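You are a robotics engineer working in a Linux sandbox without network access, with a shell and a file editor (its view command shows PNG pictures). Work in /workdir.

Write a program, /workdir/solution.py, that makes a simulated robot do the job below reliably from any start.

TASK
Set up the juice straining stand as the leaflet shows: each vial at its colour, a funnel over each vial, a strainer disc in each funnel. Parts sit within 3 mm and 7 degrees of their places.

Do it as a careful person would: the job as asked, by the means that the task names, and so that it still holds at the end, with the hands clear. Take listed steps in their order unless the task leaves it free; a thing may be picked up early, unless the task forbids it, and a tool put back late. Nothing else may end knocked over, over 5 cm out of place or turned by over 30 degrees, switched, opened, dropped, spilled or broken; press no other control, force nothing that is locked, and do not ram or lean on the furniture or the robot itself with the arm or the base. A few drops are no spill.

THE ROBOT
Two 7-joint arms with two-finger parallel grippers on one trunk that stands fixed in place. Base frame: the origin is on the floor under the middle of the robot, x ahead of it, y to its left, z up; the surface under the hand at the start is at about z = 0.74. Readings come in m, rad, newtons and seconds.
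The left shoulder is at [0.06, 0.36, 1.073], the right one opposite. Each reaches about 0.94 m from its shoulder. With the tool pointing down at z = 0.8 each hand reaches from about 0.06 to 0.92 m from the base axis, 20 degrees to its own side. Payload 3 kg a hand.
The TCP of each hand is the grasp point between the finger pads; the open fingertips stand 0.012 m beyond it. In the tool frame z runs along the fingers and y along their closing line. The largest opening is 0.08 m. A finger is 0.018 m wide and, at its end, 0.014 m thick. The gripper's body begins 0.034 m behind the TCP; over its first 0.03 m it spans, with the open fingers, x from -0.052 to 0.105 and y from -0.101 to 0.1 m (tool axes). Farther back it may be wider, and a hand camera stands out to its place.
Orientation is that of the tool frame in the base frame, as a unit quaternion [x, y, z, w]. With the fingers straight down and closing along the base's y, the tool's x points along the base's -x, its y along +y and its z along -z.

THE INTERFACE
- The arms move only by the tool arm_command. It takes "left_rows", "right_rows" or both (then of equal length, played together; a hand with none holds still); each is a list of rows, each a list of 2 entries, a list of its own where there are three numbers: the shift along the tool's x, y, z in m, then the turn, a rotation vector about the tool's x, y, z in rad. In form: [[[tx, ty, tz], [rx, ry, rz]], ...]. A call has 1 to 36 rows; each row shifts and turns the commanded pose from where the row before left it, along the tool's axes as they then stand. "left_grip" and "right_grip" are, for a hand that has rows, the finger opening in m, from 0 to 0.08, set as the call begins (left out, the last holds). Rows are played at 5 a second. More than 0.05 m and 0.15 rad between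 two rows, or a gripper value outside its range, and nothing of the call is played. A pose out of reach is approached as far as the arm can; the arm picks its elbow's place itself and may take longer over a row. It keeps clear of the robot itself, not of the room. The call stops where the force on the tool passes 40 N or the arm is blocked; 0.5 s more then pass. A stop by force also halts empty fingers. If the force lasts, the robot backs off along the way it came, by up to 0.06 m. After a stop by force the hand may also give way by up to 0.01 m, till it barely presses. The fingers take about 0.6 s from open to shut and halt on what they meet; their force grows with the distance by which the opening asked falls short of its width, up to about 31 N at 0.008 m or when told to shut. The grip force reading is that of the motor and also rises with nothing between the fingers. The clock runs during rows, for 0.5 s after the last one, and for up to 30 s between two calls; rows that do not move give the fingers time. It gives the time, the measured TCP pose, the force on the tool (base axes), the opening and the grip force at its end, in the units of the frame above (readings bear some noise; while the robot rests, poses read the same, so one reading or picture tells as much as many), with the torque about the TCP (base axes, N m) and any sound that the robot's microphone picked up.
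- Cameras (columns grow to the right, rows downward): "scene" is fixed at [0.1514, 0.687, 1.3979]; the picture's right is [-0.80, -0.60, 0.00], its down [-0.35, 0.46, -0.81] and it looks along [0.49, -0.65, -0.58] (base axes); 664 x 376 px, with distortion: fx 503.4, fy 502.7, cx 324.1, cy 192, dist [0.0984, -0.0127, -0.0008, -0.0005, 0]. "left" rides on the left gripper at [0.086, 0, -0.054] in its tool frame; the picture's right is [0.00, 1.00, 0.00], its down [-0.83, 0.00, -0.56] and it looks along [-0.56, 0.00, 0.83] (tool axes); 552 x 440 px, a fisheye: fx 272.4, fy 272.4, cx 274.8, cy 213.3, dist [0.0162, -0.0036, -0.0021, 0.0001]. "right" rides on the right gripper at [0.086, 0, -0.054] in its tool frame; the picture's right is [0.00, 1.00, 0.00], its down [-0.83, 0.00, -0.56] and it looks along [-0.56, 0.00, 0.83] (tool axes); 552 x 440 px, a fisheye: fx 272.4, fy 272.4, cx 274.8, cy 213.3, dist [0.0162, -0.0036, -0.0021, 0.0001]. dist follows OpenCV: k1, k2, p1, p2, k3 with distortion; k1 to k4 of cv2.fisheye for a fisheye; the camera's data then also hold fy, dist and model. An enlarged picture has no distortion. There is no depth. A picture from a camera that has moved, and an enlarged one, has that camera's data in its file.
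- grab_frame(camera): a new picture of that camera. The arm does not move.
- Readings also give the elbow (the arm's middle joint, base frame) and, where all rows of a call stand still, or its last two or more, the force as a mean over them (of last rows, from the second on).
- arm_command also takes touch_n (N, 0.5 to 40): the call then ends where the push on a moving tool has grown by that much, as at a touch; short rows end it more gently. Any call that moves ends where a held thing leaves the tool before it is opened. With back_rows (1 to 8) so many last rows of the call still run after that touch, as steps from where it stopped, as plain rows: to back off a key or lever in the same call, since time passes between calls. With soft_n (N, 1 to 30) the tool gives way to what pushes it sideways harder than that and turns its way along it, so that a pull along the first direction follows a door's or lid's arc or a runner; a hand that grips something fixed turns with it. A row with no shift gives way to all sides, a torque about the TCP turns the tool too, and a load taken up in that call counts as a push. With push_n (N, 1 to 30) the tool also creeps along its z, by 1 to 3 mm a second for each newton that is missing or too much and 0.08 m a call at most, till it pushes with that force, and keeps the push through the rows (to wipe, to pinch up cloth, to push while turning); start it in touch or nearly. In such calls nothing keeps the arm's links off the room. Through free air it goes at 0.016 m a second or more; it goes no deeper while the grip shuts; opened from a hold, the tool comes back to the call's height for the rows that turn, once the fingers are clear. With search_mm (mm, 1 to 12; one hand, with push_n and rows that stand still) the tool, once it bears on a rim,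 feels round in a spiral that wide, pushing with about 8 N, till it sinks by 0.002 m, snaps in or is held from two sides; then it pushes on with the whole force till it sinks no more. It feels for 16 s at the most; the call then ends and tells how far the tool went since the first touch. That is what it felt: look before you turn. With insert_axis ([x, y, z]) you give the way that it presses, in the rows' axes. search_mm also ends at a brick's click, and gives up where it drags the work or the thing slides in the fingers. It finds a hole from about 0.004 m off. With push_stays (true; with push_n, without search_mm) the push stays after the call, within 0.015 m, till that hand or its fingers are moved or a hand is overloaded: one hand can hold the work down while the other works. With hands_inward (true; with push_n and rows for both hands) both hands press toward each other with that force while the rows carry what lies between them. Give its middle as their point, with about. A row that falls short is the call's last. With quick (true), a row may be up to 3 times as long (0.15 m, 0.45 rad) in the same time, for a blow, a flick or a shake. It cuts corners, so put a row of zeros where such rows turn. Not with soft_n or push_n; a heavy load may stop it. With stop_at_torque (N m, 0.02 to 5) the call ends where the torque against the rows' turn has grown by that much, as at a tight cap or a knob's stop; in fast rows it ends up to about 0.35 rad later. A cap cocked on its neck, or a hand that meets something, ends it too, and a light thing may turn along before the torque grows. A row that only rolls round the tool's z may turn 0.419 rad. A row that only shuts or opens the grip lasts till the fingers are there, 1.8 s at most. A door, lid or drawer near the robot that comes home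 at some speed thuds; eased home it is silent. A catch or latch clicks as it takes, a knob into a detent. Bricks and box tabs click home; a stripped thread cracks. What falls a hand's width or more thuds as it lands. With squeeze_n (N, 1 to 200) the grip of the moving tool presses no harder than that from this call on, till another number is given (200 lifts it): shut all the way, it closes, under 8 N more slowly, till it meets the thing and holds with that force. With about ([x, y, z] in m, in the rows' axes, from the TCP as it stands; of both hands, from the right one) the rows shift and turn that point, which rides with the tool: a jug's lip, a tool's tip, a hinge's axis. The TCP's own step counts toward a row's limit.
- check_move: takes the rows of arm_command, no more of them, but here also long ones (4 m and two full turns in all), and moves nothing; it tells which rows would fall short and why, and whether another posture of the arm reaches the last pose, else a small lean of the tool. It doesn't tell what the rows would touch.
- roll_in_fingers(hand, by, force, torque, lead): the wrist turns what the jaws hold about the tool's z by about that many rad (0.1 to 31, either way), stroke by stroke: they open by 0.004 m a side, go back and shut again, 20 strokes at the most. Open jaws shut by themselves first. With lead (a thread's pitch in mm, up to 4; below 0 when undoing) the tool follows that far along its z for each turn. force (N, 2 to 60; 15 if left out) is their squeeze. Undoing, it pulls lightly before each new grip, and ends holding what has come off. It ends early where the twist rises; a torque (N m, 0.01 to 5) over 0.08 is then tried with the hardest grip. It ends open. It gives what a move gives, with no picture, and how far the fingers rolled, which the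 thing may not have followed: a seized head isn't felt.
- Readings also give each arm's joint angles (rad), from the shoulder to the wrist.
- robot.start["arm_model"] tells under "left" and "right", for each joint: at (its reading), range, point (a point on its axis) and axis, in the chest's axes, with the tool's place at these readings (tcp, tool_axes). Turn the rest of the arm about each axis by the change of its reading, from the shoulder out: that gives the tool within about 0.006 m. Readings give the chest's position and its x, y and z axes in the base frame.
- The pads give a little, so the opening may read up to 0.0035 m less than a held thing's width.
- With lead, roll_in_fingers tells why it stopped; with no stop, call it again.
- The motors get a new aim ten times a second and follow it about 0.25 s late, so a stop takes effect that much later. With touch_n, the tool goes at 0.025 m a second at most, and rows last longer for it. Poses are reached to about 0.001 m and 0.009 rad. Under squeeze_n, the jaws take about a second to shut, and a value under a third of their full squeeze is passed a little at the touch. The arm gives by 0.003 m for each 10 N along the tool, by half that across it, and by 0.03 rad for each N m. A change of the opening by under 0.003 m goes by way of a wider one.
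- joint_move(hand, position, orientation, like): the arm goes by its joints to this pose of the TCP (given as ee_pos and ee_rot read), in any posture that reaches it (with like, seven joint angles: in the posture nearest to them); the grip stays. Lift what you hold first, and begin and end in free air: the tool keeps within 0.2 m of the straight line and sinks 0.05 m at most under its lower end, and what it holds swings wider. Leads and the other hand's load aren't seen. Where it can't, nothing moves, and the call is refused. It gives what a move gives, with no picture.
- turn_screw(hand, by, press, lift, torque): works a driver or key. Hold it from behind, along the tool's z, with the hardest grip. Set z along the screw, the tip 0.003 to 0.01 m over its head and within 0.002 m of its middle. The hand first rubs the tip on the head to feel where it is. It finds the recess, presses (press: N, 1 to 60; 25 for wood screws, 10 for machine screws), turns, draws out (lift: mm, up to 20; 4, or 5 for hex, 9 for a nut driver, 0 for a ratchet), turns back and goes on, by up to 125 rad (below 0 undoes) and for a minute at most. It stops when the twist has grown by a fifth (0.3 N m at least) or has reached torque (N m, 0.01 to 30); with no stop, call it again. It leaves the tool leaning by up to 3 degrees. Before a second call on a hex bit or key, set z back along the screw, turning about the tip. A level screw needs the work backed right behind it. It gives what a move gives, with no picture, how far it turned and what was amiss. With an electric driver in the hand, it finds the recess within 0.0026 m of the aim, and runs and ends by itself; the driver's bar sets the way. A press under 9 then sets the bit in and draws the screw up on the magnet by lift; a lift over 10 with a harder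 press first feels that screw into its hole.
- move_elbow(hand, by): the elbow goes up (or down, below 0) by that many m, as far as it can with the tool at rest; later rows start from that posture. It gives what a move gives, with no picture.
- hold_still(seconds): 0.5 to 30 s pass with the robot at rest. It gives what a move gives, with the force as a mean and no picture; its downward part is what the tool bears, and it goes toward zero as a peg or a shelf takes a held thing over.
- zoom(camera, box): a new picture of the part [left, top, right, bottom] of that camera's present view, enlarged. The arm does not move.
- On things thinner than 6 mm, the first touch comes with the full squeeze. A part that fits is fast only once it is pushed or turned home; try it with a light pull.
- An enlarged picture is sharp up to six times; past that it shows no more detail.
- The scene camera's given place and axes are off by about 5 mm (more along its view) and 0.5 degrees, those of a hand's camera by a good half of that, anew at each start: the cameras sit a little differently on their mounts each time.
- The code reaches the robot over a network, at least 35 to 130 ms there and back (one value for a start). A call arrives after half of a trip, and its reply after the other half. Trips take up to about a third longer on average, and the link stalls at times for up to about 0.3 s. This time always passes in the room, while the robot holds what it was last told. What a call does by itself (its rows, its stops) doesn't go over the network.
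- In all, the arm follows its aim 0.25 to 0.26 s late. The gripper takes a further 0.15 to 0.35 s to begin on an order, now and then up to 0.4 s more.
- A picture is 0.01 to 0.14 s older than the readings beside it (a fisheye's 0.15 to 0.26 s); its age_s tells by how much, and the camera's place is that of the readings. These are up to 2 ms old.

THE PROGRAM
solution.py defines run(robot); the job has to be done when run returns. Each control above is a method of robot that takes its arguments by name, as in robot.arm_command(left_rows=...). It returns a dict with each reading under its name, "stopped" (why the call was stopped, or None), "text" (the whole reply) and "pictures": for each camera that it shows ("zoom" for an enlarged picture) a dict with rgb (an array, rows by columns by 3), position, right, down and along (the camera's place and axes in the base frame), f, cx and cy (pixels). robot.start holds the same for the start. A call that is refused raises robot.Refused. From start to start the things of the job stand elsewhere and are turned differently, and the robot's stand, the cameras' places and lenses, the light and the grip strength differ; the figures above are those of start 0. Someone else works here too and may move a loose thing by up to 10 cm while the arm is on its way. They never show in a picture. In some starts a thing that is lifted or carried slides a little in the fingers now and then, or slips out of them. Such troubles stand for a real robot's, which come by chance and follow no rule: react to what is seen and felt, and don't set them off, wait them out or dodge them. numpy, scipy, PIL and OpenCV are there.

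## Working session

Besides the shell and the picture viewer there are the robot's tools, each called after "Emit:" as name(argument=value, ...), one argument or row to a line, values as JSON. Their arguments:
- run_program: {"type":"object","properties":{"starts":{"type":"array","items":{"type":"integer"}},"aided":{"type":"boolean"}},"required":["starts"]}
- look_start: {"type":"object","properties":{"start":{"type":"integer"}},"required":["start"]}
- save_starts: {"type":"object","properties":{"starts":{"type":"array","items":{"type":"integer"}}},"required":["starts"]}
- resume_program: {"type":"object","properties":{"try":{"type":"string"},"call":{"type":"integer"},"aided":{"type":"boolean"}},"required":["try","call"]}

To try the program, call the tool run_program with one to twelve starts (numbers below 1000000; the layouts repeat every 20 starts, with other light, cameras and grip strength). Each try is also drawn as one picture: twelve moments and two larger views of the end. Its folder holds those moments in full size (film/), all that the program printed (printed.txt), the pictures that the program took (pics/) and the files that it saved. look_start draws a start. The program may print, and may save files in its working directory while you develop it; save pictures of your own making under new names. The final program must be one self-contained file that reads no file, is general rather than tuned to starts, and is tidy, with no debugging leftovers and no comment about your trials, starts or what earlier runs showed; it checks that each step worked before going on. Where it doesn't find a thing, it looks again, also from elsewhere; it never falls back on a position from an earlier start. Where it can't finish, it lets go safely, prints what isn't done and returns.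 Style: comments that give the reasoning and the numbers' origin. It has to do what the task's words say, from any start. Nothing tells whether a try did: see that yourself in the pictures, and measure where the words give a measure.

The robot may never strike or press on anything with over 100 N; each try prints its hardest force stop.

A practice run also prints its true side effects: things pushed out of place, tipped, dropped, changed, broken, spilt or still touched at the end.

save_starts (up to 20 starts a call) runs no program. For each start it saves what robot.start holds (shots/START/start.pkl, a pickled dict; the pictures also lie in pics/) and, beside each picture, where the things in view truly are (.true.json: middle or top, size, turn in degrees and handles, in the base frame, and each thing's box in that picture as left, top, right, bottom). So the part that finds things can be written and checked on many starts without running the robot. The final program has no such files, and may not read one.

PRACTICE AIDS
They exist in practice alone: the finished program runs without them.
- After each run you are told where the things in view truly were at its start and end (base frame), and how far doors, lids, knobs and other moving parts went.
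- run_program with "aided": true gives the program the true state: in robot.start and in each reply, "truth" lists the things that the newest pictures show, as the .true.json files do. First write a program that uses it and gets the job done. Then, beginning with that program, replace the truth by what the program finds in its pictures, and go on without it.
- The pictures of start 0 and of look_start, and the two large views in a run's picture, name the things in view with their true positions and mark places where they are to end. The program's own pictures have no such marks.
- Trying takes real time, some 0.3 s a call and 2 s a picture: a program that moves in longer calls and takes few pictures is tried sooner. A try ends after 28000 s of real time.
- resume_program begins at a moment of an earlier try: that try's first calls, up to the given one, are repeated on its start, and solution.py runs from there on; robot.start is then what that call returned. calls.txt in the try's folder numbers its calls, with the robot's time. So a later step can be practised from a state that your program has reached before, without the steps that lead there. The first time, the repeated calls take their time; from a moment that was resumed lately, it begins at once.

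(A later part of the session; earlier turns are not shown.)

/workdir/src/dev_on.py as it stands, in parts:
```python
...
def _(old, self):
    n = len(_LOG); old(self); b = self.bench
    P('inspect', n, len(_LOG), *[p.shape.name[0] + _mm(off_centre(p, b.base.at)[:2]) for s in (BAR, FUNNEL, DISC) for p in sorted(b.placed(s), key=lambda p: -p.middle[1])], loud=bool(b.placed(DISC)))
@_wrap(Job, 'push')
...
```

```bash
cd /workdir && sed -i 's/_mm(off_centre(p, b.base.at)\[:2\])/_mm(b.off_centre(p)[:2])/' src/dev_on.py && cat src/f_job.py
```

```text
# ---------------------------------------------------------------------------------------------
# The job

# The first views, as x and y from the base's middle, yaw and tilt; y and yaw are mirrored for
# the right hand. This close to the base the hand stays in front of the leaflet.
SURVEY = ((0, 0.16, -70, 10), (-0.06, 0.04, 0, 20), (-0.06, 0.36, 0, 25), (0.04, 0.38, 0, 0),
          (0.03, 0.25, 70, 10))
SLIDING = 0.0007 * UP  # a part is shifted in its seat so far off the floor


class Job:
    def __init__(self, robot):
        self.robot, self.bench = robot, Bench()
        self.arms = [Arm(robot, 'left'), Arm(robot, 'right')]
        self.arm = None  # the arm at work; the other one rests
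        self.hold = None  # how it holds a part, while it does
        self.scene = None  # where the last part was handled
        self.failed = []  # tool poses at which a pick failed
        self.refuted = []  # guesses that a close look has ruled out
        self.regrips = 0  # of discs in their funnels

    def room(self):
        return Room(self.bench, self.bench.things, lenient=True)

    # Getting about with an empty hand

    def travel(self, arm, target):
        """Goes there over everything that may stand on the table; False if there is no way."""
        room, hand = self.room(), hand_solid(arm.width)
        routed = room.gap(hand, target) >= ROOMY and room.route(
            arm, arm.joints, arm.tool, target, hand, floor=TABLE + 0.14)
        if routed:
            self.use(arm)
            if arm.can_follow(routed[0]):
                arm.follow(routed[0])
                return True
        return False

    def park(self):
        arm = self.arm
        if arm:
            rest = arm.rest(self.bench.wall)
            if not self.travel(arm, rest):
                # A move by the joints may sink by 0.05 m, and still has to pass over the parts.
                arm.follow(glide(arm.tool, at_height(arm.tool, LOOKOUT + 0.05)))
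                if not arm.take_posture(rest, arm.home):
                    raise Trouble(f'the {arm.name} arm finds no way to its rest')
            self.tidy_posture()
        self.arm = None

    def use(self, arm):
        if arm is not self.arm:
            self.park()
            self.arm = arm

    def tidy_posture(self):
        """The elbow drifts from move to move, and would in time reach the wall or a stop."""
        arm, wall = self.arm, self.bench.wall
        if arm and arm.better_posture(wall) is not None:
            clear = at_height(arm.tool, LOOKOUT + 0.01)
            if arm.tool[2, 3] > LOOKOUT or self.travel(arm, clear):
                if (joints := arm.better_posture(wall)) is not None:
                    arm.take_posture(arm.tool, joints)

    # Looking

    def survey(self):
        """Finds the base, takes views all round it and sets the cameras right on its outline."""
        bench = self.bench
        views = [View(self.robot.start['pictures'][arm.name], arm.mount, arm.width)
                 for arm in self.arms]
        lookouts = [(arm, x) for x in (0.45, 0.65) for arm in self.arms]
        while not (base := find_base(views, (0.25, -0.4), (0.95, 0.4))):  # all within reach
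            if not lookouts:
                raise Trouble('the base is not to be seen')
            arm, x = lookouts.pop(0)
            arm.follow(glide(arm.tool, pose(tool_turn(0, 15), (x, 0.2 * arm.side, 1.06)), 0.04))
            views.append(arm.look())
        bench.base, bench.origin, (x, y, _) = base, base.middle, base.middle
        left, right = self.arms
        right.follow(glide(right.tool, right.rest(bench.wall), 0.04), OPEN)
        for arm in (left, right):
            self.use(arm)
            for dx, dy, yaw, tilt in SURVEY:
                target = pose(tool_turn(arm.side * yaw, tilt),
                              (max(x + dx, 0.4), y + arm.side * dy, LOOKOUT))
                arm.follow(glide(arm.tool, target, 0.04), OPEN)
                views.append(arm.look())
            fit(base, STANDING, [view for view in views if view.mount is arm.mount],
                reaches=(8, 6, 4, 3, 2, 2), mount=arm.mount)
        bench.read_labels(views)
        return views

    def look_at(self, spot, count, heading=0.0):
        """Up to so many views of the spot: along the heading, against it, then from the sides."""
        views = []
        self.tidy_posture()
        for bearing in np.degrees(heading) + np.array([0, 180, 90, -90, 45, -45]):
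            # From 0.24 m up the fingertips stay over all parts; 0.14 m aside shows their flanks.
            eye = spot + turn(np.radians(bearing) * UP) @ (-0.14, 0, 0.24)
            arms = sorted(self.arms, key=lambda arm: arm is not self.arm)
            # A hand that cannot face the spot has it in view with the camera straight down.
            for arm, (veer, tilt) in product(arms, ((0, 4), (50, 15), (-50, 15), (100, 34),
                                                    (-100, 34))):
                rotation = tool_turn(bearing + veer, tilt)
                target = pose(rotation, eye - rotation @ CAMERA[:3, 3])
                if np.isfinite(strain(arm, target)) and self.travel(arm, target):
                    views.append(arm.look())
                    break
            if len(views) == count:
                break
        return views

    def examine(self, guess):
        """Looks at a guess from close by and from several sides; takes in what it finds there."""
        bench = self.bench
        views = self.look_at(guess.middle, 3, np.arctan2(guess.axis[1], guess.axis[0]))
        part, score = bench.identify(guess, views) if len(views) > 1 else (guess, 0)
        if score > FOUND:
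            part.settle()
            bench.admit(part, views)
        if part not in bench.parts:
            self.refuted.append(guess)
        return views

    def find_parts(self, views):
        """Takes in what plainly stands upright, then examines the best guesses for the rest."""
        bench = self.bench
        bench.find_upright(views)
        for on_table in (True, False):
            # What fell is more likely near where it was handled: 0.1 m weighs like 0.02 of match.
            ranked = sorted(bench.suspects(views, on_table), key=lambda pair: -pair[1] + (
                0 if self.scene is None else 0.2 * np.linalg.norm(pair[0].middle - self.scene)))
            refuted = len(self.refuted)
            for guess, score in ranked:
                new = all(np.linalg.norm(guess.middle - other.middle) > 0.025
                          for other in self.refuted + bench.parts)
                if (new and score > THERE and guess.shape in bench.lacking()
                        and len(self.refuted) < refuted + 3):
                    views += self.examine(guess)

    def take_stock(self, views):
        """Looks where the last part was handled and, while things are lacking, ever more widely."""
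        bench, self.refuted = self.bench, []
        tour = [bench.base.middle + (dx, dy, 0) for dy in (-0.38, 0, 0.38) for dx in (-0.06, 0.16)]
        first = [] if self.scene is None else [np.r_[self.scene[:2], TABLE + 0.02]]
        tour.sort(key=lambda place: sum(np.linalg.norm(place - spot) for spot in first))
        for places, count in ((first, 3), (tour[:2], 2), (tour[2:], 2)):
            for place in places:
                views += self.look_at(place, count)
            if views:
                bench.find_fixtures(views)
                bench.review(views, 0.4)
                self.find_parts(views)
                if bench.complete():
                    if self.scene is None:
                        bench.at_first = Search(views, [copy(thing) for thing in bench.things])
                    return

    def inspect(self):
        """Looks along the whole stand and checks that every part is still in its place.

        With all the base in view, this also tells to 0.3 mm how the upper parts stand to it.
        """
        bench = self.bench
        views = [view for y in (-0.09, 0.09)
                 for view in self.look_at(apply(bench.base.at, np.array([0, y, 0.04])), 1)]
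        bench.refit(bench.base, views)
        gone = bench.review(views, 0.4)
        if gone:
            self.scene = gone[0].middle
            raise Trouble(f'a {gone[0].shape.name} is not where it was')
        for part in bench.placed(BAR) + bench.placed(FUNNEL) + bench.placed(DISC):
            bench.refit(part, views)

    # Handling one part

    def choose(self, tasks):
        """The best plan that the robot agrees to, or None. An arm it keeps refusing is left out."""
        self.tidy_posture()
        arms = list(self.arms)
        while arms:
            refused = []
            for plan in islice(plans(self.bench, arms, tasks, self.failed), 8):
                self.use(plan.arm)
                if plan.arm.can_follow(plan.path):
                    return plan
                refused.append(plan.arm)
            if len(refused) < 8:
                break
            arms.remove(max(arms, key=refused.count))
        return None

    def reach(self, arm, part, approach, opening, planned):
        """Takes a last look at the part, then lowers the fingers to the planned pose beside it."""
        self.scene, before = part.middle, Thing(part.shape, part.at)
        arm.follow(approach, opening)
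        gone = self.bench.review([arm.look()], 0.3)
        if gone or np.linalg.norm(part.middle - before.middle) > 0.006:
            self.scene = gone[0].middle if gone else self.scene
            raise Trouble(f'a {(gone or [part])[0].shape.name} is not where it was')
        target = shifted(part.at @ np.linalg.inv(before.at) @ planned, arm.bias)
        self.failed.append(target)  # till it has worked
        arm.follow(glide(arm.tool, withdrawn(target, 0.035)))
        arm.feel(target, 0.005, 6)
        self.bench.forget(part)  # from here on it may have moved
        if not arm.is_at(target, 0.005, 0.05):
            raise Trouble(f'the fingers met something on their way down to the {part.shape.name}')
        return target

    def push(self, part):
        """Pushes a part to where the hand has room and finds it again; False if there is no way."""
        self.tidy_posture()
        ways = pushes(self.bench, self.arms, part, self.failed)
        for arm, approach, start, end in islice(ways, 12):
            self.use(arm)
            if arm.can_follow(approach + glide(approach[-1], start) + glide(start, end)):
                stroke = (end - start)[:3, 3]
                start = self.reach(arm, part, approach, 0, start)
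                arm.feel(shifted(start, stroke), 0.004, 6)  # the bar, the heaviest, weighs 2.4 N
                self.scene = part.middle + (arm.tool - start)[:3, 3]
                arm.follow(glide(arm.tool, shifted(arm.tool, -0.004 * unit(stroke))))
                self.let_go()
                self.take_stock([])
                return True
        return False

    def pick(self, plan):
        arm, hold = plan.arm, plan.hold
        target = self.reach(arm, hold.part, plan.approach, hold.opening, plan.pick)
        if hold.part.bearer:  # or the closing pads would drag what bears it aside
            arm.settle(target)
        arm.grip(0)
        # The pads centre the part between them; along them it stays where it stood.
        offset = into(arm.tool, target[:3, 3]) * [1, 0, 1]
        hold.local = hold.local @ pose(position=-offset)
        self.hold = hold
        self.check_grip()
        if plan.draw.any():
            arm.follow(glide(arm.tool, shifted(arm.tool, plan.draw), 0.004))
        self.failed.pop()

    def holding(self):
        """The pads give by up to 3.5 mm, so the opening reads that much less than the part."""
        return self.hold is not None and -0.0045 < self.arm.width - self.hold.width < 0.003

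    def check_grip(self):
        if not self.holding():
            raise Trouble(f'the fingers do not hold the {self.hold.part.shape.name}')

    def way_to(self, seat):
        arm, hold, room = self.arm, self.hold, self.room()
        return hold.carry(room, arm, arm.joints, arm.tool, seat, hold.deliveries(room, seat))

    def carry(self, seat):
        path = self.way_to(seat)
        if not path:
            raise Trouble(f'there is no free way for the {self.hold.part.shape.name}')
        try:
            self.arm.follow(path)
        finally:
            self.scene = self.arm.tool[:3, 3]
        self.check_grip()

    def measure_held(self, view):
        """Where the part is in the fingers. It may have slid along the pads or swung between them.

        Seen along its axis a part looks much the same after a swing, so the likelier pose wins:
        a slide of 0.01 m or a swing of 10 degrees has to earn 0.05 of match.
        """
        hold, axes = self.hold, view.tool[:3, :3]
        before, tried = Thing(hold.part.shape, view.tool @ np.linalg.inv(hold.local)), []
        likely = product(np.outer((0, 0.008, -0.008, 0.016), -axes[2]), (0, -9, 9))  # by its weight
        others = product(product((-0.007, 0, 0.007), [0], (-0.008, 0, 0.008, 0.016, 0.024)),
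                         range(-36, 37, 9))
        for slips in (likely, others):
            for slide, swing in slips:
                rotation = turn([0, np.radians(swing), 0])
                slip = pose(rotation, slide + PAD_MIDDLE * (UP - rotation[:, 2]))
                for play in (0.2,) if swing else (0.2, 0.001):
                    guess = Thing(before.shape, view.tool @ slip @ np.linalg.inv(hold.local))
                    fit(guess, freedom((0.004, 0.0004, 0.006), (0.015, play, 0.015), axes), [view],
                        reaches=(12, 8, 5, 3, 2, 2))
                    score = match(guess, [view])[0]
                    tried.append((score - 5 * np.linalg.norm(guess.middle - before.middle)
                                  - 0.3 * angle_between(guess.at, before.at), score, guess))
            _, score, best = max(tried, key=lambda entry: entry[0])
            if score > 0.55:
                break
        if score < 0.3:
            raise Trouble(f'the {hold.part.shape.name} is not to be seen in the fingers')
        hold.part.at, hold.local = best.at, np.linalg.inv(best.at) @ view.tool

    def aim(self, seat):
        """Looks at the held part and its seat in one picture, so that the camera's errors cancel.

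        Returns the tool pose, in the terms of the arm's readings, that puts the part in the seat.
        """
        arm, part, bench = self.arm, self.hold.part, self.bench
        view = arm.look()
        if seat.bearer.shape is FUNNEL:  # its rim could pass for the disc's
            part.at = view.tool @ np.linalg.inv(self.hold.local)
            bench.refit(seat.bearer, [view], [part])
            self.measure_held(view.ignoring(seat.bearer))
        else:
            self.measure_held(view)
        if bench.refit(seat.bearer, [view], [part]) is False:
            self.scene = seat.at[:3, 3]
            raise Trouble(f'the {seat.bearer.shape.name} is not where it was')
        return seat.straighten(part) @ np.linalg.inv(part.at) @ arm.tool

    def insert(self, seat, target):
        """Lowers the part by touch. True if it comes to rest at the seat's depth."""
        arm, play = self.arm, 0.002 if seat.depth else 0.005  # the table has no rim to catch on

        def high():
            self.check_grip()
            return arm.tool[2, 3] - target[2, 3] > play

        above, below = (shifted(target, z * UP) for z in (seat.depth + 2 * play, -2 * play))
        arm.feel(above, 0.004, 4)
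        if not arm.is_at(above, 0.004, 0.05):
            return False
        arm.settle(above)
        # The arm stops 0.25 s late; rows of 1.5 mm keep that to 2 mm, or some 6 N. A part that
        # rubs on the wall of its hole needs the firmer push; one on the rim needs the search.
        for force in (3, 6):
            if high():
                arm.feel(below, 0.0015, force)
        if high() and seat.depth and seat.shape is not BAR:
            arm.command([STILL] * 5, push_n=6, search_mm=3, insert_axis=(-arm.tool[2, :3]).tolist())
        return not high() and arm.tool[2, 3] > target[2, 3] - play and arm.is_at(target, 0.006, 0.1)

    def centre(self):
        """Shifts a seated part over its hole in the base, or each seat's 1 mm of play would add up.

        The height of a seated part is known, so one picture tells its place to about 1 mm.
        """
        arm, part, bench = self.arm, self.hold.part, self.bench
        if bench.refit(part, [arm.look()]):
            arm.settle(shifted(arm.tool, SLIDING - np.clip(bench.off_centre(part), -0.002, 0.002)))

    def place(self, seat):
        arm, hold, bench = self.arm, self.hold, self.bench
        self.carry(seat)
        for _ in range(5):
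            target = self.aim(seat)
            hover = shifted(target, (seat.depth + HOVER) * UP)
            roomy = self.room().gap(hand_solid(hold.opening), target) > TIGHT
            if not roomy or not arm.is_at(hover, 0.02, 0.1):  # the part has slipped by much
                self.carry(seat)
            elif self.insert(seat, target):
                break
            else:
                arm.follow(glide(arm.tool, at_height(arm.tool, hover[2, 3]), 0.008))
        else:
            raise Trouble(f'the {hold.part.shape.name} does not go into its place')
        part = hold.part
        part.at = target @ np.linalg.inv(hold.local)
        part.at = seat.outcome(seat.straighten(part))
        bench.take_in(part)
        if part.bearer:
            self.centre()
        self.release(seat)

    def release(self, seat):
        """Lets go of the part in its seat and sees that it stays there, the right way up."""
        arm, part, bench = self.arm, self.hold.part, self.bench
        self.let_go()
        views = [arm.look()]
        if part.shape is VIAL and openness(part, views, bench.without(part)) < 0.1:
            views += self.look_at(part.middle, 2)  # a slanted hand does not see into it
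        bench.refit(seat.bearer, views)
        there = bench.refit(part, views)
        tell_ends(part, views, bench.without(part))
        if there is False or part.bearer and not seat.holds(part):
            bench.forget(part)
            raise Trouble(f'the {part.shape.name} did not stay in its place')

    def let_go(self):
        """Opens the fingers a little and draws the hand up."""
        arm = self.arm
        if self.hold:
            arm.grip(min(OPEN, max(arm.width, self.hold.width) + 2 * FINGER_GAP))
        self.hold = None
        if arm.tool[2, 3] < LOOKOUT - 0.02:
            arm.follow(glide(arm.tool, withdrawn(arm.tool, 0.045), 0.012))

    def move(self, tasks):
        """Carries out one of the tasks. False if there is no plan for any."""
        plan = self.choose(tasks) if tasks else None
        if plan:
            self.pick(plan)
            self.place(plan.seat)
        return plan is not None

    # The order of work

    def set_aside(self, part):
        """Moves the part to where it can go on from: upright, or else laid down in a better way."""
        bench = self.bench
        if can_be_picked(Room(bench, bench.without(part)), self.arms, part):
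            for lying in (False, True) if part.lean > LYING and part.shape.leans else (False,):
                seats = stepping_stones(bench, self.arms, part, lying)
                while some := list(islice(seats, 8)):  # it takes long to work them all out
                    if self.move([(part, seat) for seat in some]):
                        return True
        return False

    def clear_the_way(self, step):
        """Moves aside a later step's part that the stand would hem in; False if there is none."""
        bench = self.bench
        for shape in STEPS[STEPS.index(step) + 1:]:
            for part in bench.loose(shape):
                if bench.base.distance(part.cloud).min() < 0.11 and not part.vetted:
                    part.vetted, later = True, bench.as_built_up_to(part)
                    plan = next(plans(later, self.arms, [(part, later.seats(shape)[0])], tries=30),
                                None)
                    if (not plan or plan.gap < 0.006) and self.set_aside(part):
                        return True
        return False

    def advance(self, step):
        """Puts one part of this step in its place, or moves one to where that will be possible."""
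        bench = self.bench
        loose = bench.loose(step)
        # Lying parts need a slanted hand at the stand, so they go first, while there is room.
        for parts in ([part for part in loose if part.lean > LYING],
                      [part for part in loose if part.lean <= LYING]):
            if self.move(bench.tasks(parts)) or any(map(self.set_aside, parts)):
                return
        if not any(map(self.push, loose)):
            raise Trouble(f'there is no way to get a {step.name} to its place')

    def true_up(self):
        """Grips the discs again that came to rest too far aside, and shifts each over its hole.

        With four seats under it a disc has 3.7 mm of play, any other part 2.2 mm at most. Up to
        1.8 mm leaves 1.2 mm of the allowance for the error of measuring. False if none was shifted.
        """
        bench, before = self.bench, self.regrips
        for seat, part in product(bench.seats(DISC), bench.placed(DISC)):
            offset = bench.off_centre(part)
            if (seat.bearer is part.bearer and np.linalg.norm(offset) > 0.0018
                    and self.regrips < 2 * NEEDED[DISC] and (plan := self.choose([(part, seat)]))):
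                self.regrips += 1
                self.pick(plan)
                arm, part.at = plan.arm, shifted(part.at, -offset)
                way = (part.at - arm.tool @ np.linalg.inv(plan.hold.local))[:3, 3]
                arm.settle(shifted(arm.tool, way + arm.bias + SLIDING))
                bench.take_in(part)
                self.release(seat)
        return self.regrips > before

    def free_hand(self):
        """Sets down what the hand still holds, if need be right where it is, and lets go."""
        arm, hold = self.arm, self.hold
        arm.read(self.robot.hold_still(seconds=1))  # what fell comes to rest meanwhile
        if self.holding() and not hold.stuck:
            part, hold.stuck = hold.part, True  # should this fail as well, there is no third try
            part.at = arm.tool @ np.linalg.inv(hold.local)
            for lying in (False, True) if part.shape.leans else (False,):
                if seat := next(filter(self.way_to, self.bench.spare_seats(part, lying)), None):
                    self.place(seat)
                    return
        if hold and arm.width > 0.003:
            arm.feel(at_height(arm.tool, TABLE + 0.012), 0.003, 3)
        self.let_go()

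    def undone(self):
        return [shape for shape in STEPS if len(self.bench.placed(shape)) < NEEDED[shape]]

    def work(self):
        bench = self.bench
        views, unsure, begun, setbacks, most = self.survey(), True, STEPS[0], 0, 0
        for _ in range(80):  # 18 parts, and ample room for second tries
            try:
                if unsure:
                    self.free_hand()
                    self.take_stock(views if self.scene is None else [])
                    unsure = False
                if (placed := sum(len(bench.placed(shape)) for shape in STEPS)) > most:
                    setbacks, most = 0, placed
                step = next(iter(self.undone()), None)
                if step is not begun or step is None:
                    self.inspect()
                    begun = step
                if step is None:
                    if not self.true_up():
                        return
                elif not bench.loose(step):
                    setbacks += 3  # each search has been all over the table
                    raise Trouble(f'a {step.name} is not to be found')
                elif not self.clear_the_way(step):
                    self.advance(step)
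            except (Trouble, self.robot.Refused) as trouble:
                unsure, setbacks = True, setbacks + 1
                if setbacks >= 12:  # since the stand last grew
                    raise
                print(f'Taking stock: {trouble}.')
        raise Trouble('the work does not get on')

    def finish(self):
        if self.hold:
            self.hold.stuck = True
            self.free_hand()
        self.park()


def run(robot):
    job = Job(robot)
    for stage in (job.work, job.finish):
        try:
            stage()
        except (Trouble, robot.Refused) as trouble:
            print(f'Stopped: {trouble}.')
    for shape in job.undone():
        print(f'Not done: {NEEDED[shape] - len(job.bench.placed(shape))} x {shape.name}.')
    if not job.undone():
        print('The stand is set up.')
```

```bash
cd /workdir && cat src/e_plan.py
```

```text
# ---------------------------------------------------------------------------------------------
# Planning

FINGER_GAP = 0.006  # between each open finger and the part: twice the arm's and the camera's error
TIGHT, ROOMY = 0.003, 0.012  # the least distance to other things at a grip, and on the way
SAG = 0.008  # more room under a carried part, which may slide down in the fingers
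HOVER = ROOMY + SAG + 0.001  # from so far above the rim of its seat a part is aimed
LOOKOUT = TABLE + 0.21  # at this height the hand passes over all parts
LYING = np.radians(12)  # a part that leans less is straightened by the closing pads
TILTS = (0, 10, -10, 20, -20, 30, -30, 38, -38, 45, -45, 52, -52, 60, -60)
STEEPEST = 68  # degrees of tilt; beyond that the wrist comes down to the things on the table


class Room:
    """Tells how far a hand, an arm or a carried part stays from all the rest.

    A plan under way has to survive new measurements, so then it is lenient: it adds 2 mm to
    every distance and lets the joints come nearer to their stops.
    """

    def __init__(self, bench, things, lenient=False):
        self.bench, self.things = bench, things
        self.slack, self.margin = (0.002, 0.06) if lenient else (0.0, 0.15)
        self.clouds, self.wall = [thing.cloud for thing in things], bench.wall
        self.lows = np.array([cloud.min(0) for cloud in self.clouds]) - ROOMY
        self.highs = np.array([cloud.max(0) for cloud in self.clouds]) + ROOMY

    def gap(self, solid, at, floor=TABLE + 0.001):
        """The distance to the nearest thing, or ROOMY if that is more; 0 if under the floor."""
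        corners = apply(at, solid.corners)
        low, high = corners.min(0), corners.max(0)
        if low[2] + self.slack < floor:
            return 0.0
        gap = low[1] - self.wall - 0.008
        for i in np.flatnonzero(((self.lows < high) & (self.highs > low)).all(1)):
            local = into(at, self.clouds[i])
            local = local[(np.abs(local - solid.ball) < solid.extent + ROOMY).all(1)]
            if len(local):
                gap = min(gap, solid.distance(local).min())
                if isinstance(self.things[i].shape, Plate):  # its points lie further apart
                    gap = min(gap, self.things[i].distance(corners).min())
            if gap < -0.002:
                break
        return min(ROOMY, gap + self.slack)

    def cost(self, hand, tool):
        """Small for a roomy pose with the fingers straight down; endless if it is too tight."""
        tilt = np.degrees(np.arccos(np.clip(-tool[2, 2], -1, 1)))
        gap = self.gap(hand, tool) if tilt < STEEPEST else 0
        if gap <= TIGHT:
            return np.inf
        return 3 * ((ROOMY - gap) / (ROOMY - TIGHT)) ** 2 + (tilt / 45) ** 2

    def admits(self, arm, joints, path):
        """The joint angles at the end of the path if the arm can follow it freely, else None."""
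        foreseen = arm.foresee(joints, path, self.margin)
        if foreseen:
            joints, limbs = foreseen
            gap = min(limbs[..., 1].min() - self.wall - ROOMY, limbs[..., 2].min() - TABLE,
                      *(thing.distance(limbs).min() for thing in self.things))
            elbow_gaps = limbs[:, 0, 1] - self.wall
            if (gap + 4 * self.slack > arm.LIMB_RADIUS
                    and elbow_gaps.min() + 4 * self.slack > min(arm.ELBOW_RADIUS, elbow_gaps[0])):
                return joints
        return None

    def route(self, arm, joints, start, end, hand, load=None, floor=TABLE + ROOMY):
        """A path that rises, crosses as low as is roomy and sinks, with the joints at its end.

        From or to a pose high up it crosses on a slope, as the reach is shorter up there. Far
        out the hand cannot turn, so then it may have to draw back 0.12 m for that.
        load: a carried part's shape and its pose in the tool frame.
        """
        def roomy(tool):
            return self.gap(hand, tool, floor) >= ROOMY and (
                not load or self.gap(load[0], shifted(tool @ load[1], -SAG * UP), floor) >= ROOMY)

        backs = np.array([0.12 * unit((arm.points[0] - tool[:3, 3]) * [1, 1, 0])
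                          * (arm.stretch(tool) > 0.65) for tool in (start, end)])
        least = min(TIGHT, self.gap(hand, start) - 0.001)  # it may start in a tight spot
        for draw_back, long_way in product((False, True)[:1 + backs.any()], (False, True)):
            for rise in (0, 0.015, 0.03, 0.045, 0.06, 0.08, 0.11, 0.15, 0.2):
                height = min(max(start[2, 3], end[2, 3]), LOOKOUT) + rise
                a, b = (at_height(tool, max(height, tool[2, 3])) for tool in (start, end))
                c, d = map(shifted, (a, b), draw_back * backs)
                # A repeated pose is a still row, which keeps the arm from cutting the corner.
                across = glide(a, c) + glide(c, d, long_way=long_way) + glide(d, b)
                if not all(map(roomy, across)):
                    continue
                up, down = glide(start, a), glide(b, end)
                if (all(self.gap(hand, tool) > least for tool in up)
                        and all(self.gap(hand, tool) > TIGHT for tool in down)):
                    low = [low_way(start, [a] + across, roomy)] if load else []
                    for path in low + [up + across]:
                        if (arrived := self.admits(arm, joints, path + down)) is not None:
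                            return path + down, arrived
                break
        return None


def low_way(start, across, roomy):
    """A path from start below this crossing, which begins 0.04 m up and rises only where it must.

    Parts stand within 0.04 m of the table's edge, and one that falls from high up bounces far.
    """
    path, height = [start], start[2, 3] + 0.04
    for tool, ahead in zip(across, across[1:]):
        while height < tool[2, 3] and not all(roomy(at_height(near, height - SAG))
                                              for near in (tool, ahead)):
            height += 0.012
        path += glide(path[-1], at_height(tool, min(height, tool[2, 3])), 0.03)
    return path[1:] + glide(path[-1], across[-1])


def cheapest(options, count):
    """So many of the options, which are tuples that begin with a cost, if that is finite."""
    return sorted((option for option in options if np.isfinite(option[0])),
                  key=lambda option: option[0])[:count]


def swing_between(a, b):
    """The angle between the closing lines of a tool pose and of one or many others."""
    return abs(np.angle((b[..., 0, 1] + 1j * b[..., 1, 1]) / complex(*a[:2, 1])))


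class Hold:
    """A way to hold a part: the tool's pose in the part's frame, and the part's width there."""

    def __init__(self, part, local, width):
        self.part, self.local, self.width = part, local, width
        self.opening = min(OPEN, width + 2 * FINGER_GAP)
        self.stuck = False  # whether the part has failed to go to a spare seat as well

    def fits(self):
        """Whether the open hand goes round the part without touching it."""
        cloud = into(self.local, self.part.shape.cloud)
        return hand_solid(self.opening).distance(cloud).min() > TIGHT

    def least_tilt(self, seat):
        """Of the hand with the part in this seat, in degrees."""
        slant, lean = np.arccos(np.clip([-self.local[2, 2], seat.local[2, 2]], -1, 1))
        return np.degrees(abs(slant - lean))

    def deliveries(self, room, seat):
        """The tool poses with the part in this seat that are not too tight, with their costs."""
        hand = hand_solid(self.opening)
        tools = [at @ self.local for at in spins(self.part.shape, seat.at)]
        return [(cost, tool) for tool in tools if np.isfinite(cost := room.cost(hand, tool))]

    def carry(self, room, arm, joints, start, seat, deliveries):
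        """The path from start to above the seat, by the best delivery that works, or None."""
        hand, load = hand_solid(self.width), (self.part.shape, np.linalg.inv(self.local))
        options = [(cost + 0.2 * swing_between(start, tool) + strain(arm, tool), tool)
                   for cost, tool in deliveries]
        for _, place in cheapest(options, 8):
            hover = shifted(place, (seat.depth + HOVER) * UP)
            routed = room.route(arm, joints, start, hover, hand, load)
            if routed and room.admits(arm, routed[1], glide(hover, place)) is not None:
                return routed[0]
        return None


def strain(arm, tool):
    """A cost for working with the arm nearly straight (0.72 m) or nearly folded (0.21 m), or so
    far across to the other side that it comes near the trunk."""
    stretch, across = arm.stretch(tool), -arm.side * tool[1, 3]
    if not 0.225 < stretch < 0.716 or across > 0.33:
        return np.inf
    return (max(0, stretch - 0.64, 0.29 - stretch) / 0.05) ** 2 + (max(0, across - 0.15) / 0.1) ** 2


def resemblance(tool, others):
    return sum(distance(tool, other) < 0.02 and angle_between(tool, other) < 0.4
               for other in others)


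def holds_of(part):
    """Yields a hold's cost, the least that a pick adds to it, the hold and its picks."""
    shape, lean = part.shape, np.degrees(part.lean)
    if isinstance(shape, Plate):
        groups, lifts = [(0, 0, [frame]) for frame in spins(shape, part.at)], (0, 0.004)
    elif np.sin(part.lean) < np.sin(LYING):  # upright or upside down
        groups, lifts = [(0, 180 * round(lean / 180), spins(shape, part.at))], (0,)
    else:  # only a nearly level closing line gets a finger to each side
        lifts = (0, 0.004, 0.008)
        level = turn(np.arctan2(part.axis[1], part.axis[0]) * UP) @ turn([0, part.lean, 0])
        groups = [(abs(roll) / 12, side, [pose(level @ turn(np.radians(spin + roll) * UP),
                                               part.at[:3, 3])])
                  for spin, side in ((0, lean), (180, -lean)) for roll in (0, 10, -10, 20, -20)]
    for rank, (spot, width) in enumerate(shape.grips):
        hand = hand_solid(Hold(part, None, width).opening)
        for (cost, side, frames), tilt in product(groups, TILTS):
            rotation = tool_turn(90 if isinstance(shape, Plate) else 0, tilt - side)
            local = pose(rotation, spot - PAD_MIDDLE * rotation[:, 2])
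            # Near the table the pads go as far above their place as keeps the hand off it.
            least = max(0, TABLE + 0.0015 - apply(frames[0] @ local, hand.corners)[:, 2].min())
            for lift in [least + extra for extra in lifts if least + extra < 0.0085]:
                picks = [shifted(frame @ local, lift * UP) for frame in frames]
                hold = Hold(part, np.linalg.inv(frames[0]) @ picks[0], width)
                yield cost + 0.25 * rank + lift / 0.004, (tilt / 45) ** 2, hold, picks


class Plan:
    """How one arm takes one part to one seat."""

    LOOK = 0.05  # above the pick, the camera has the part and its neighbours in clear view

    def __init__(self, arm, hold, pick, seat, deliveries, cost):
        self.arm, self.hold, self.pick, self.seat = arm, hold, pick, seat
        self.deliveries, self.cost = deliveries, cost
        self.approach = self.path = self.draw = self.gap = None

    def works(self, room):
        """Works out the paths and tells whether they are all free."""
        arm, part, hand = self.arm, self.hold.part, hand_solid(self.hold.opening)
        above = withdrawn(self.pick, self.LOOK)
        down = glide(above, self.pick, 0.01)
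        self.gap = min(room.gap(hand, tool) for tool in down)
        whole = Room(room.bench, room.things + [part])
        if self.gap <= TIGHT or any(whole.gap(hand, tool) <= TIGHT for tool in down):
            return False
        routed = whole.route(arm, arm.joints, arm.tool, above, hand)
        self.draw = self.way_out(room)
        if not routed or self.draw is None:
            return False
        drawn = shifted(self.pick, self.draw)
        down += glide(self.pick, drawn)
        joints = room.admits(arm, routed[1], down)
        carry = joints is not None and self.hold.carry(room, arm, joints, drawn, self.seat,
                                                       self.deliveries)
        if carry:
            self.approach, self.path = routed[0], routed[0] + down + carry
        return bool(carry)

    def way_out(self, room):
        """How the part has to be drawn out from under or between things before it can rise."""
        part, hand = self.hold.part, hand_solid(self.hold.width)
        if np.sin(part.lean) < np.sin(LYING):  # it may stand in a hole; only what is above counts
            overhead = np.vstack(room.clouds)
            overhead = overhead[overhead[:, 2] > part.cloud[:, 2].max()]
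            covered = any(np.any(part.distance(overhead - rise * UP) < 0)
                          for rise in np.arange(0.01, 0.06, 0.01))
            return None if covered else np.zeros(3)
        near = [thing for thing in room.things if thing.distance(part.cloud).min() < 0.06]

        def gaps(offsets):
            points = np.vstack([part.cloud + offset for offset in offsets])
            return np.array([thing.distance(points).min() for thing in near])

        allowed = np.minimum(gaps([0]), 0.001) - 0.0005  # it may touch what it leans on already
        ways = [turn(np.radians(veer) * UP) @ unit(part.axis * [1, 1, 0])
                for veer in (0, 45, -45, 90, -90, 180)] + [part.axis * np.sign(part.axis[2])]
        for length, way, rise in product((0, 0.006, 0.012, 0.024, 0.036), ways, (0.002, 0.008)):
            draw = length * way + rise * UP
            if (np.all(gaps(np.linspace(0, 1, 7)[:, None] * draw) > allowed)
                    and np.all(gaps(draw + np.arange(0, 0.05, 0.004)[:, None] * UP) > 0.002)
                    and room.gap(hand, shifted(self.pick, draw)) > TIGHT):
                return draw
        return None


def plans(bench, arms, tasks, failed=(), tries=120, budget=np.inf):
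    """Yields workable plans for any of the tasks, which are pairs of part and seat, best first.

    A pick costs more for each of the failed ones that it resembles.
    """
    rooms = {part: Room(bench, bench.without(part)) for part, _ in tasks}
    holds = [(cost + seat.cost + least + (tilt / 45) ** 2, cost + seat.cost, hold, picks, seat)
             for part in rooms for cost, least, hold, picks in holds_of(part)
             for seat in (seat for other, seat in tasks if other is part)
             if (tilt := hold.least_tilt(seat)) < STEEPEST]
    holds = sorted((entry for entry in holds if entry[0] < budget), key=lambda entry: entry[0])
    waiting, known = [], {}
    for i, (_, cost, hold, picks, seat) in enumerate(holds):
        room, hand = rooms[hold.part], hand_solid(hold.opening)
        if hold not in known:
            known[hold] = [(extra + 2 * resemblance(pick, failed), pick) for pick in picks
                           if np.isfinite(extra := room.cost(hand, pick))]
        picks = known[hold] if known[hold] and hold.fits() else []
        key = seat, hold.local.round(4).tobytes()
        if picks and key not in known:
            known[key] = hold.deliveries(room, seat)
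        if picks and known[key]:
            tools = np.array([tool for _, tool in known[key]])
            for arm in arms:
                there = np.array([extra + strain(arm, tool) for extra, tool in known[key]])
                for extra, pick in picks:
                    travel = 0.1 * swing_between(pick, arm.tool) + 0.8 * distance(arm.tool, pick)
                    total = (cost + extra + strain(arm, pick) + travel
                             + min(there + 0.2 * swing_between(pick, tools)))
                    if np.isfinite(total):
                        waiting.append(Plan(arm, hold, pick, seat, known[key], total))
        # A plan is tried once no hold that is still to come can give a better one.
        bound = holds[i + 1][0] if i + 1 < len(holds) else np.inf
        waiting.sort(key=lambda plan: -plan.cost)
        while waiting and waiting[-1].cost <= bound and tries:
            plan, tries = waiting.pop(), tries - 1
            if plan.works(rooms[plan.hold.part]):
                yield plan
        if not tries:
            return


def can_be_picked(room, arms, part):
    """A quick test, which leaves out the ways there and back."""
    return any(np.isfinite(min(strain(arm, pick) for arm in arms))
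               and room.gap(hand_solid(hold.opening), pick) > TIGHT and hold.fits()
               for _, _, hold, picks in holds_of(part) for pick in picks)


def stepping_stones(bench, arms, part, lying):
    """Yields spare seats from which the part can go on: to its place or, if it lies, upright."""
    others = [other for other in bench.parts if other is not part]
    for seat in bench.spare_seats(part, lying):
        ghost = copy(part)
        ghost.at = seat.outcome(seat.at)
        if distance(ghost.at, part.at) < 0.02 and ghost.axis @ part.axis > 0.95 and lying:
            continue  # this is how it lies now
        later = bench.as_built_up_to(ghost, others)
        tasks = later.tasks([ghost])
        for spare in later.spare_seats(ghost)[:6 if part.shape is DISC else 3] if lying else ():
            spare.cost = 2.0  # one more move
            tasks.append((ghost, spare))
        if onward := next(plans(later, arms, tasks, tries=8, budget=6), None):
            seat.cost = onward.cost
            yield seat


def hindrance(room, arms, part):
    """How far the part's good grips are out of easy reach, plus 0.02 m if the hand lacks room."""
    picks = [(max(0, min(abs(arm.stretch(pick) - 0.47) for arm in arms) - 0.215), hold, pick)
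             for cost, _, hold, picks in holds_of(part) if cost < 1.2 and hold.fits()
             for pick in picks]
    least = min((excess for excess, _, _ in picks), default=0) + 0.02
    for excess, hold, pick in picks:
        if excess < least and room.gap(hand_solid(hold.opening), pick) > 2 * TIGHT:
            least = excess
    return least


def push_lengths(room, arms, part, way):
    """Useful lengths of a push this way, each with the hindrance that is left after it.

    The part may stop short, so what is left 0.02 m earlier counts half. A round part turns and
    rolls, so only a cylinder is pushed far, along its axis; a push that promises nothing may help.
    """
    (low, high), cloud = room.bench.area, part.cloud
    low, high = np.minimum(low + 0.03, cloud.min(0)[:2]), np.maximum(high - 0.03, cloud.max(0)[:2])
    allowed = [min(thing.distance(cloud).min(), 0) - 0.002 for thing in room.things]
    left, lengths = [hindrance(room, arms, part)] * 2, []
    to_beat = left[0] - 0.002
    straight = part.shape is BAR or part.shape in (VIAL, PILLAR) and abs(way @ part.axis) > 0.95
    for length in np.arange(1, 26 if straight else 9) / 100:
        moved = cloud + length * way
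        if (np.any(moved[:, :2] < low - 0.001) or np.any(moved[:, :2] > high + 0.001) or any(
                thing.distance(moved).min() < gap for thing, gap in zip(room.things, allowed))):
            break
        left.append(hindrance(room, arms, Thing(part.shape, shifted(part.at, length * way))))
        remains = (left[-1] + left[-3]) / 2
        if remains < to_beat or length == 0.03 and part.shape is not BAR:
            lengths.append((length, remains))
            to_beat = min(to_beat, remains - 0.002)
        if length >= 0.03 and not remains:
            break
    return lengths


def push_starts(part, heading):
    """Yields a cost and a pose of the closed hand, 5 mm behind the part and low on it."""
    hand, cloud, (way, across, _) = hand_solid(0), part.cloud, turn(heading * UP).T
    middle = (cloud.min(0) + cloud.max(0)) / 2
    for veer, tilt, rise, aside in product(range(0, 360, 15), (0, 12, -12, 22, -22, 35, 50),
                                           (0, 0.007, 0.014, 0.021), (0, -0.01, 0.01)):
        tool = pose(tool_turn(np.degrees(heading) + veer, tilt))
        height = cloud[:, 2].min() + 0.003 + rise - apply(tool, hand.corners)[:, 2].min()
        tool[:3, 3] = *(middle + aside * across - 0.008 * tool[:3, 2])[:2], height
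        if height + 0.012 * tool[2, 2] < middle[2] + 0.003:  # or the tips would ride over it
            back = 0.25
            while back > 0 and (gap := hand.distance(into(tool, cloud + back * way)).min()) > 0.005:
                back -= gap - 0.004
            if back > 0:  # a flat side of the fingers pushes straightest
                cost = 100 * (rise + abs(aside)) + 3 * np.sin(np.radians(2 * veer)) ** 2
                yield cost, shifted(tool, -back * way)


def pushes(bench, arms, part, failed):
    """Yields ways to push a part to where it is easier to pick up: arm, approach, start and end.

    It goes straight only if pushed at its middle, along or across its length; the rest cost more.
    """
    room, whole, hand = Room(bench, bench.without(part)), Room(bench, bench.things), hand_solid(0)
    along, options = np.angle(complex(*part.at[:2, 1 if isinstance(part.shape, Plate) else 2])), []
    for hour in range(12):
        heading = along + hour * np.pi / 6
        way = turn(heading * UP)[:, 0]
        lengths, starts = push_lengths(room, arms, part, way), []
        for cost, start in push_starts(part, heading) if lengths else ():
            cost += room.cost(hand, start) + 3 * resemblance(start, failed) + 2 * (hour % 3 > 0)
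            starts += [(cost + strain(arm, start) / 2 + distance(arm.tool, start), arm, start)
                       for arm in arms]
        for (cost, arm, start), (length, left) in product(cheapest(starts, 40), lengths):
            end = shifted(start, (length + 0.005) * way)
            cost += (room.cost(hand, end) + strain(arm, end)) / 2 + 10 * length + 250 * left
            options.append((cost, arm, start, end))
    for _, arm, start, end in cheapest(options, 200):
        above = shifted(start, Plan.LOOK * UP)
        down = glide(above, start, 0.01)
        stroke = glide(start, end, 0.01) + glide(end, shifted(end, Plan.LOOK * UP), 0.01)
        if (all(whole.gap(hand, tool) > TIGHT for tool in down)
                and all(room.gap(hand, tool) > TIGHT for tool in stroke)):
            routed = whole.route(arm, arm.joints, arm.tool, above, hand)
            if routed and room.admits(arm, routed[1], down + stroke) is not None:
                yield arm, routed[0], start, end
```

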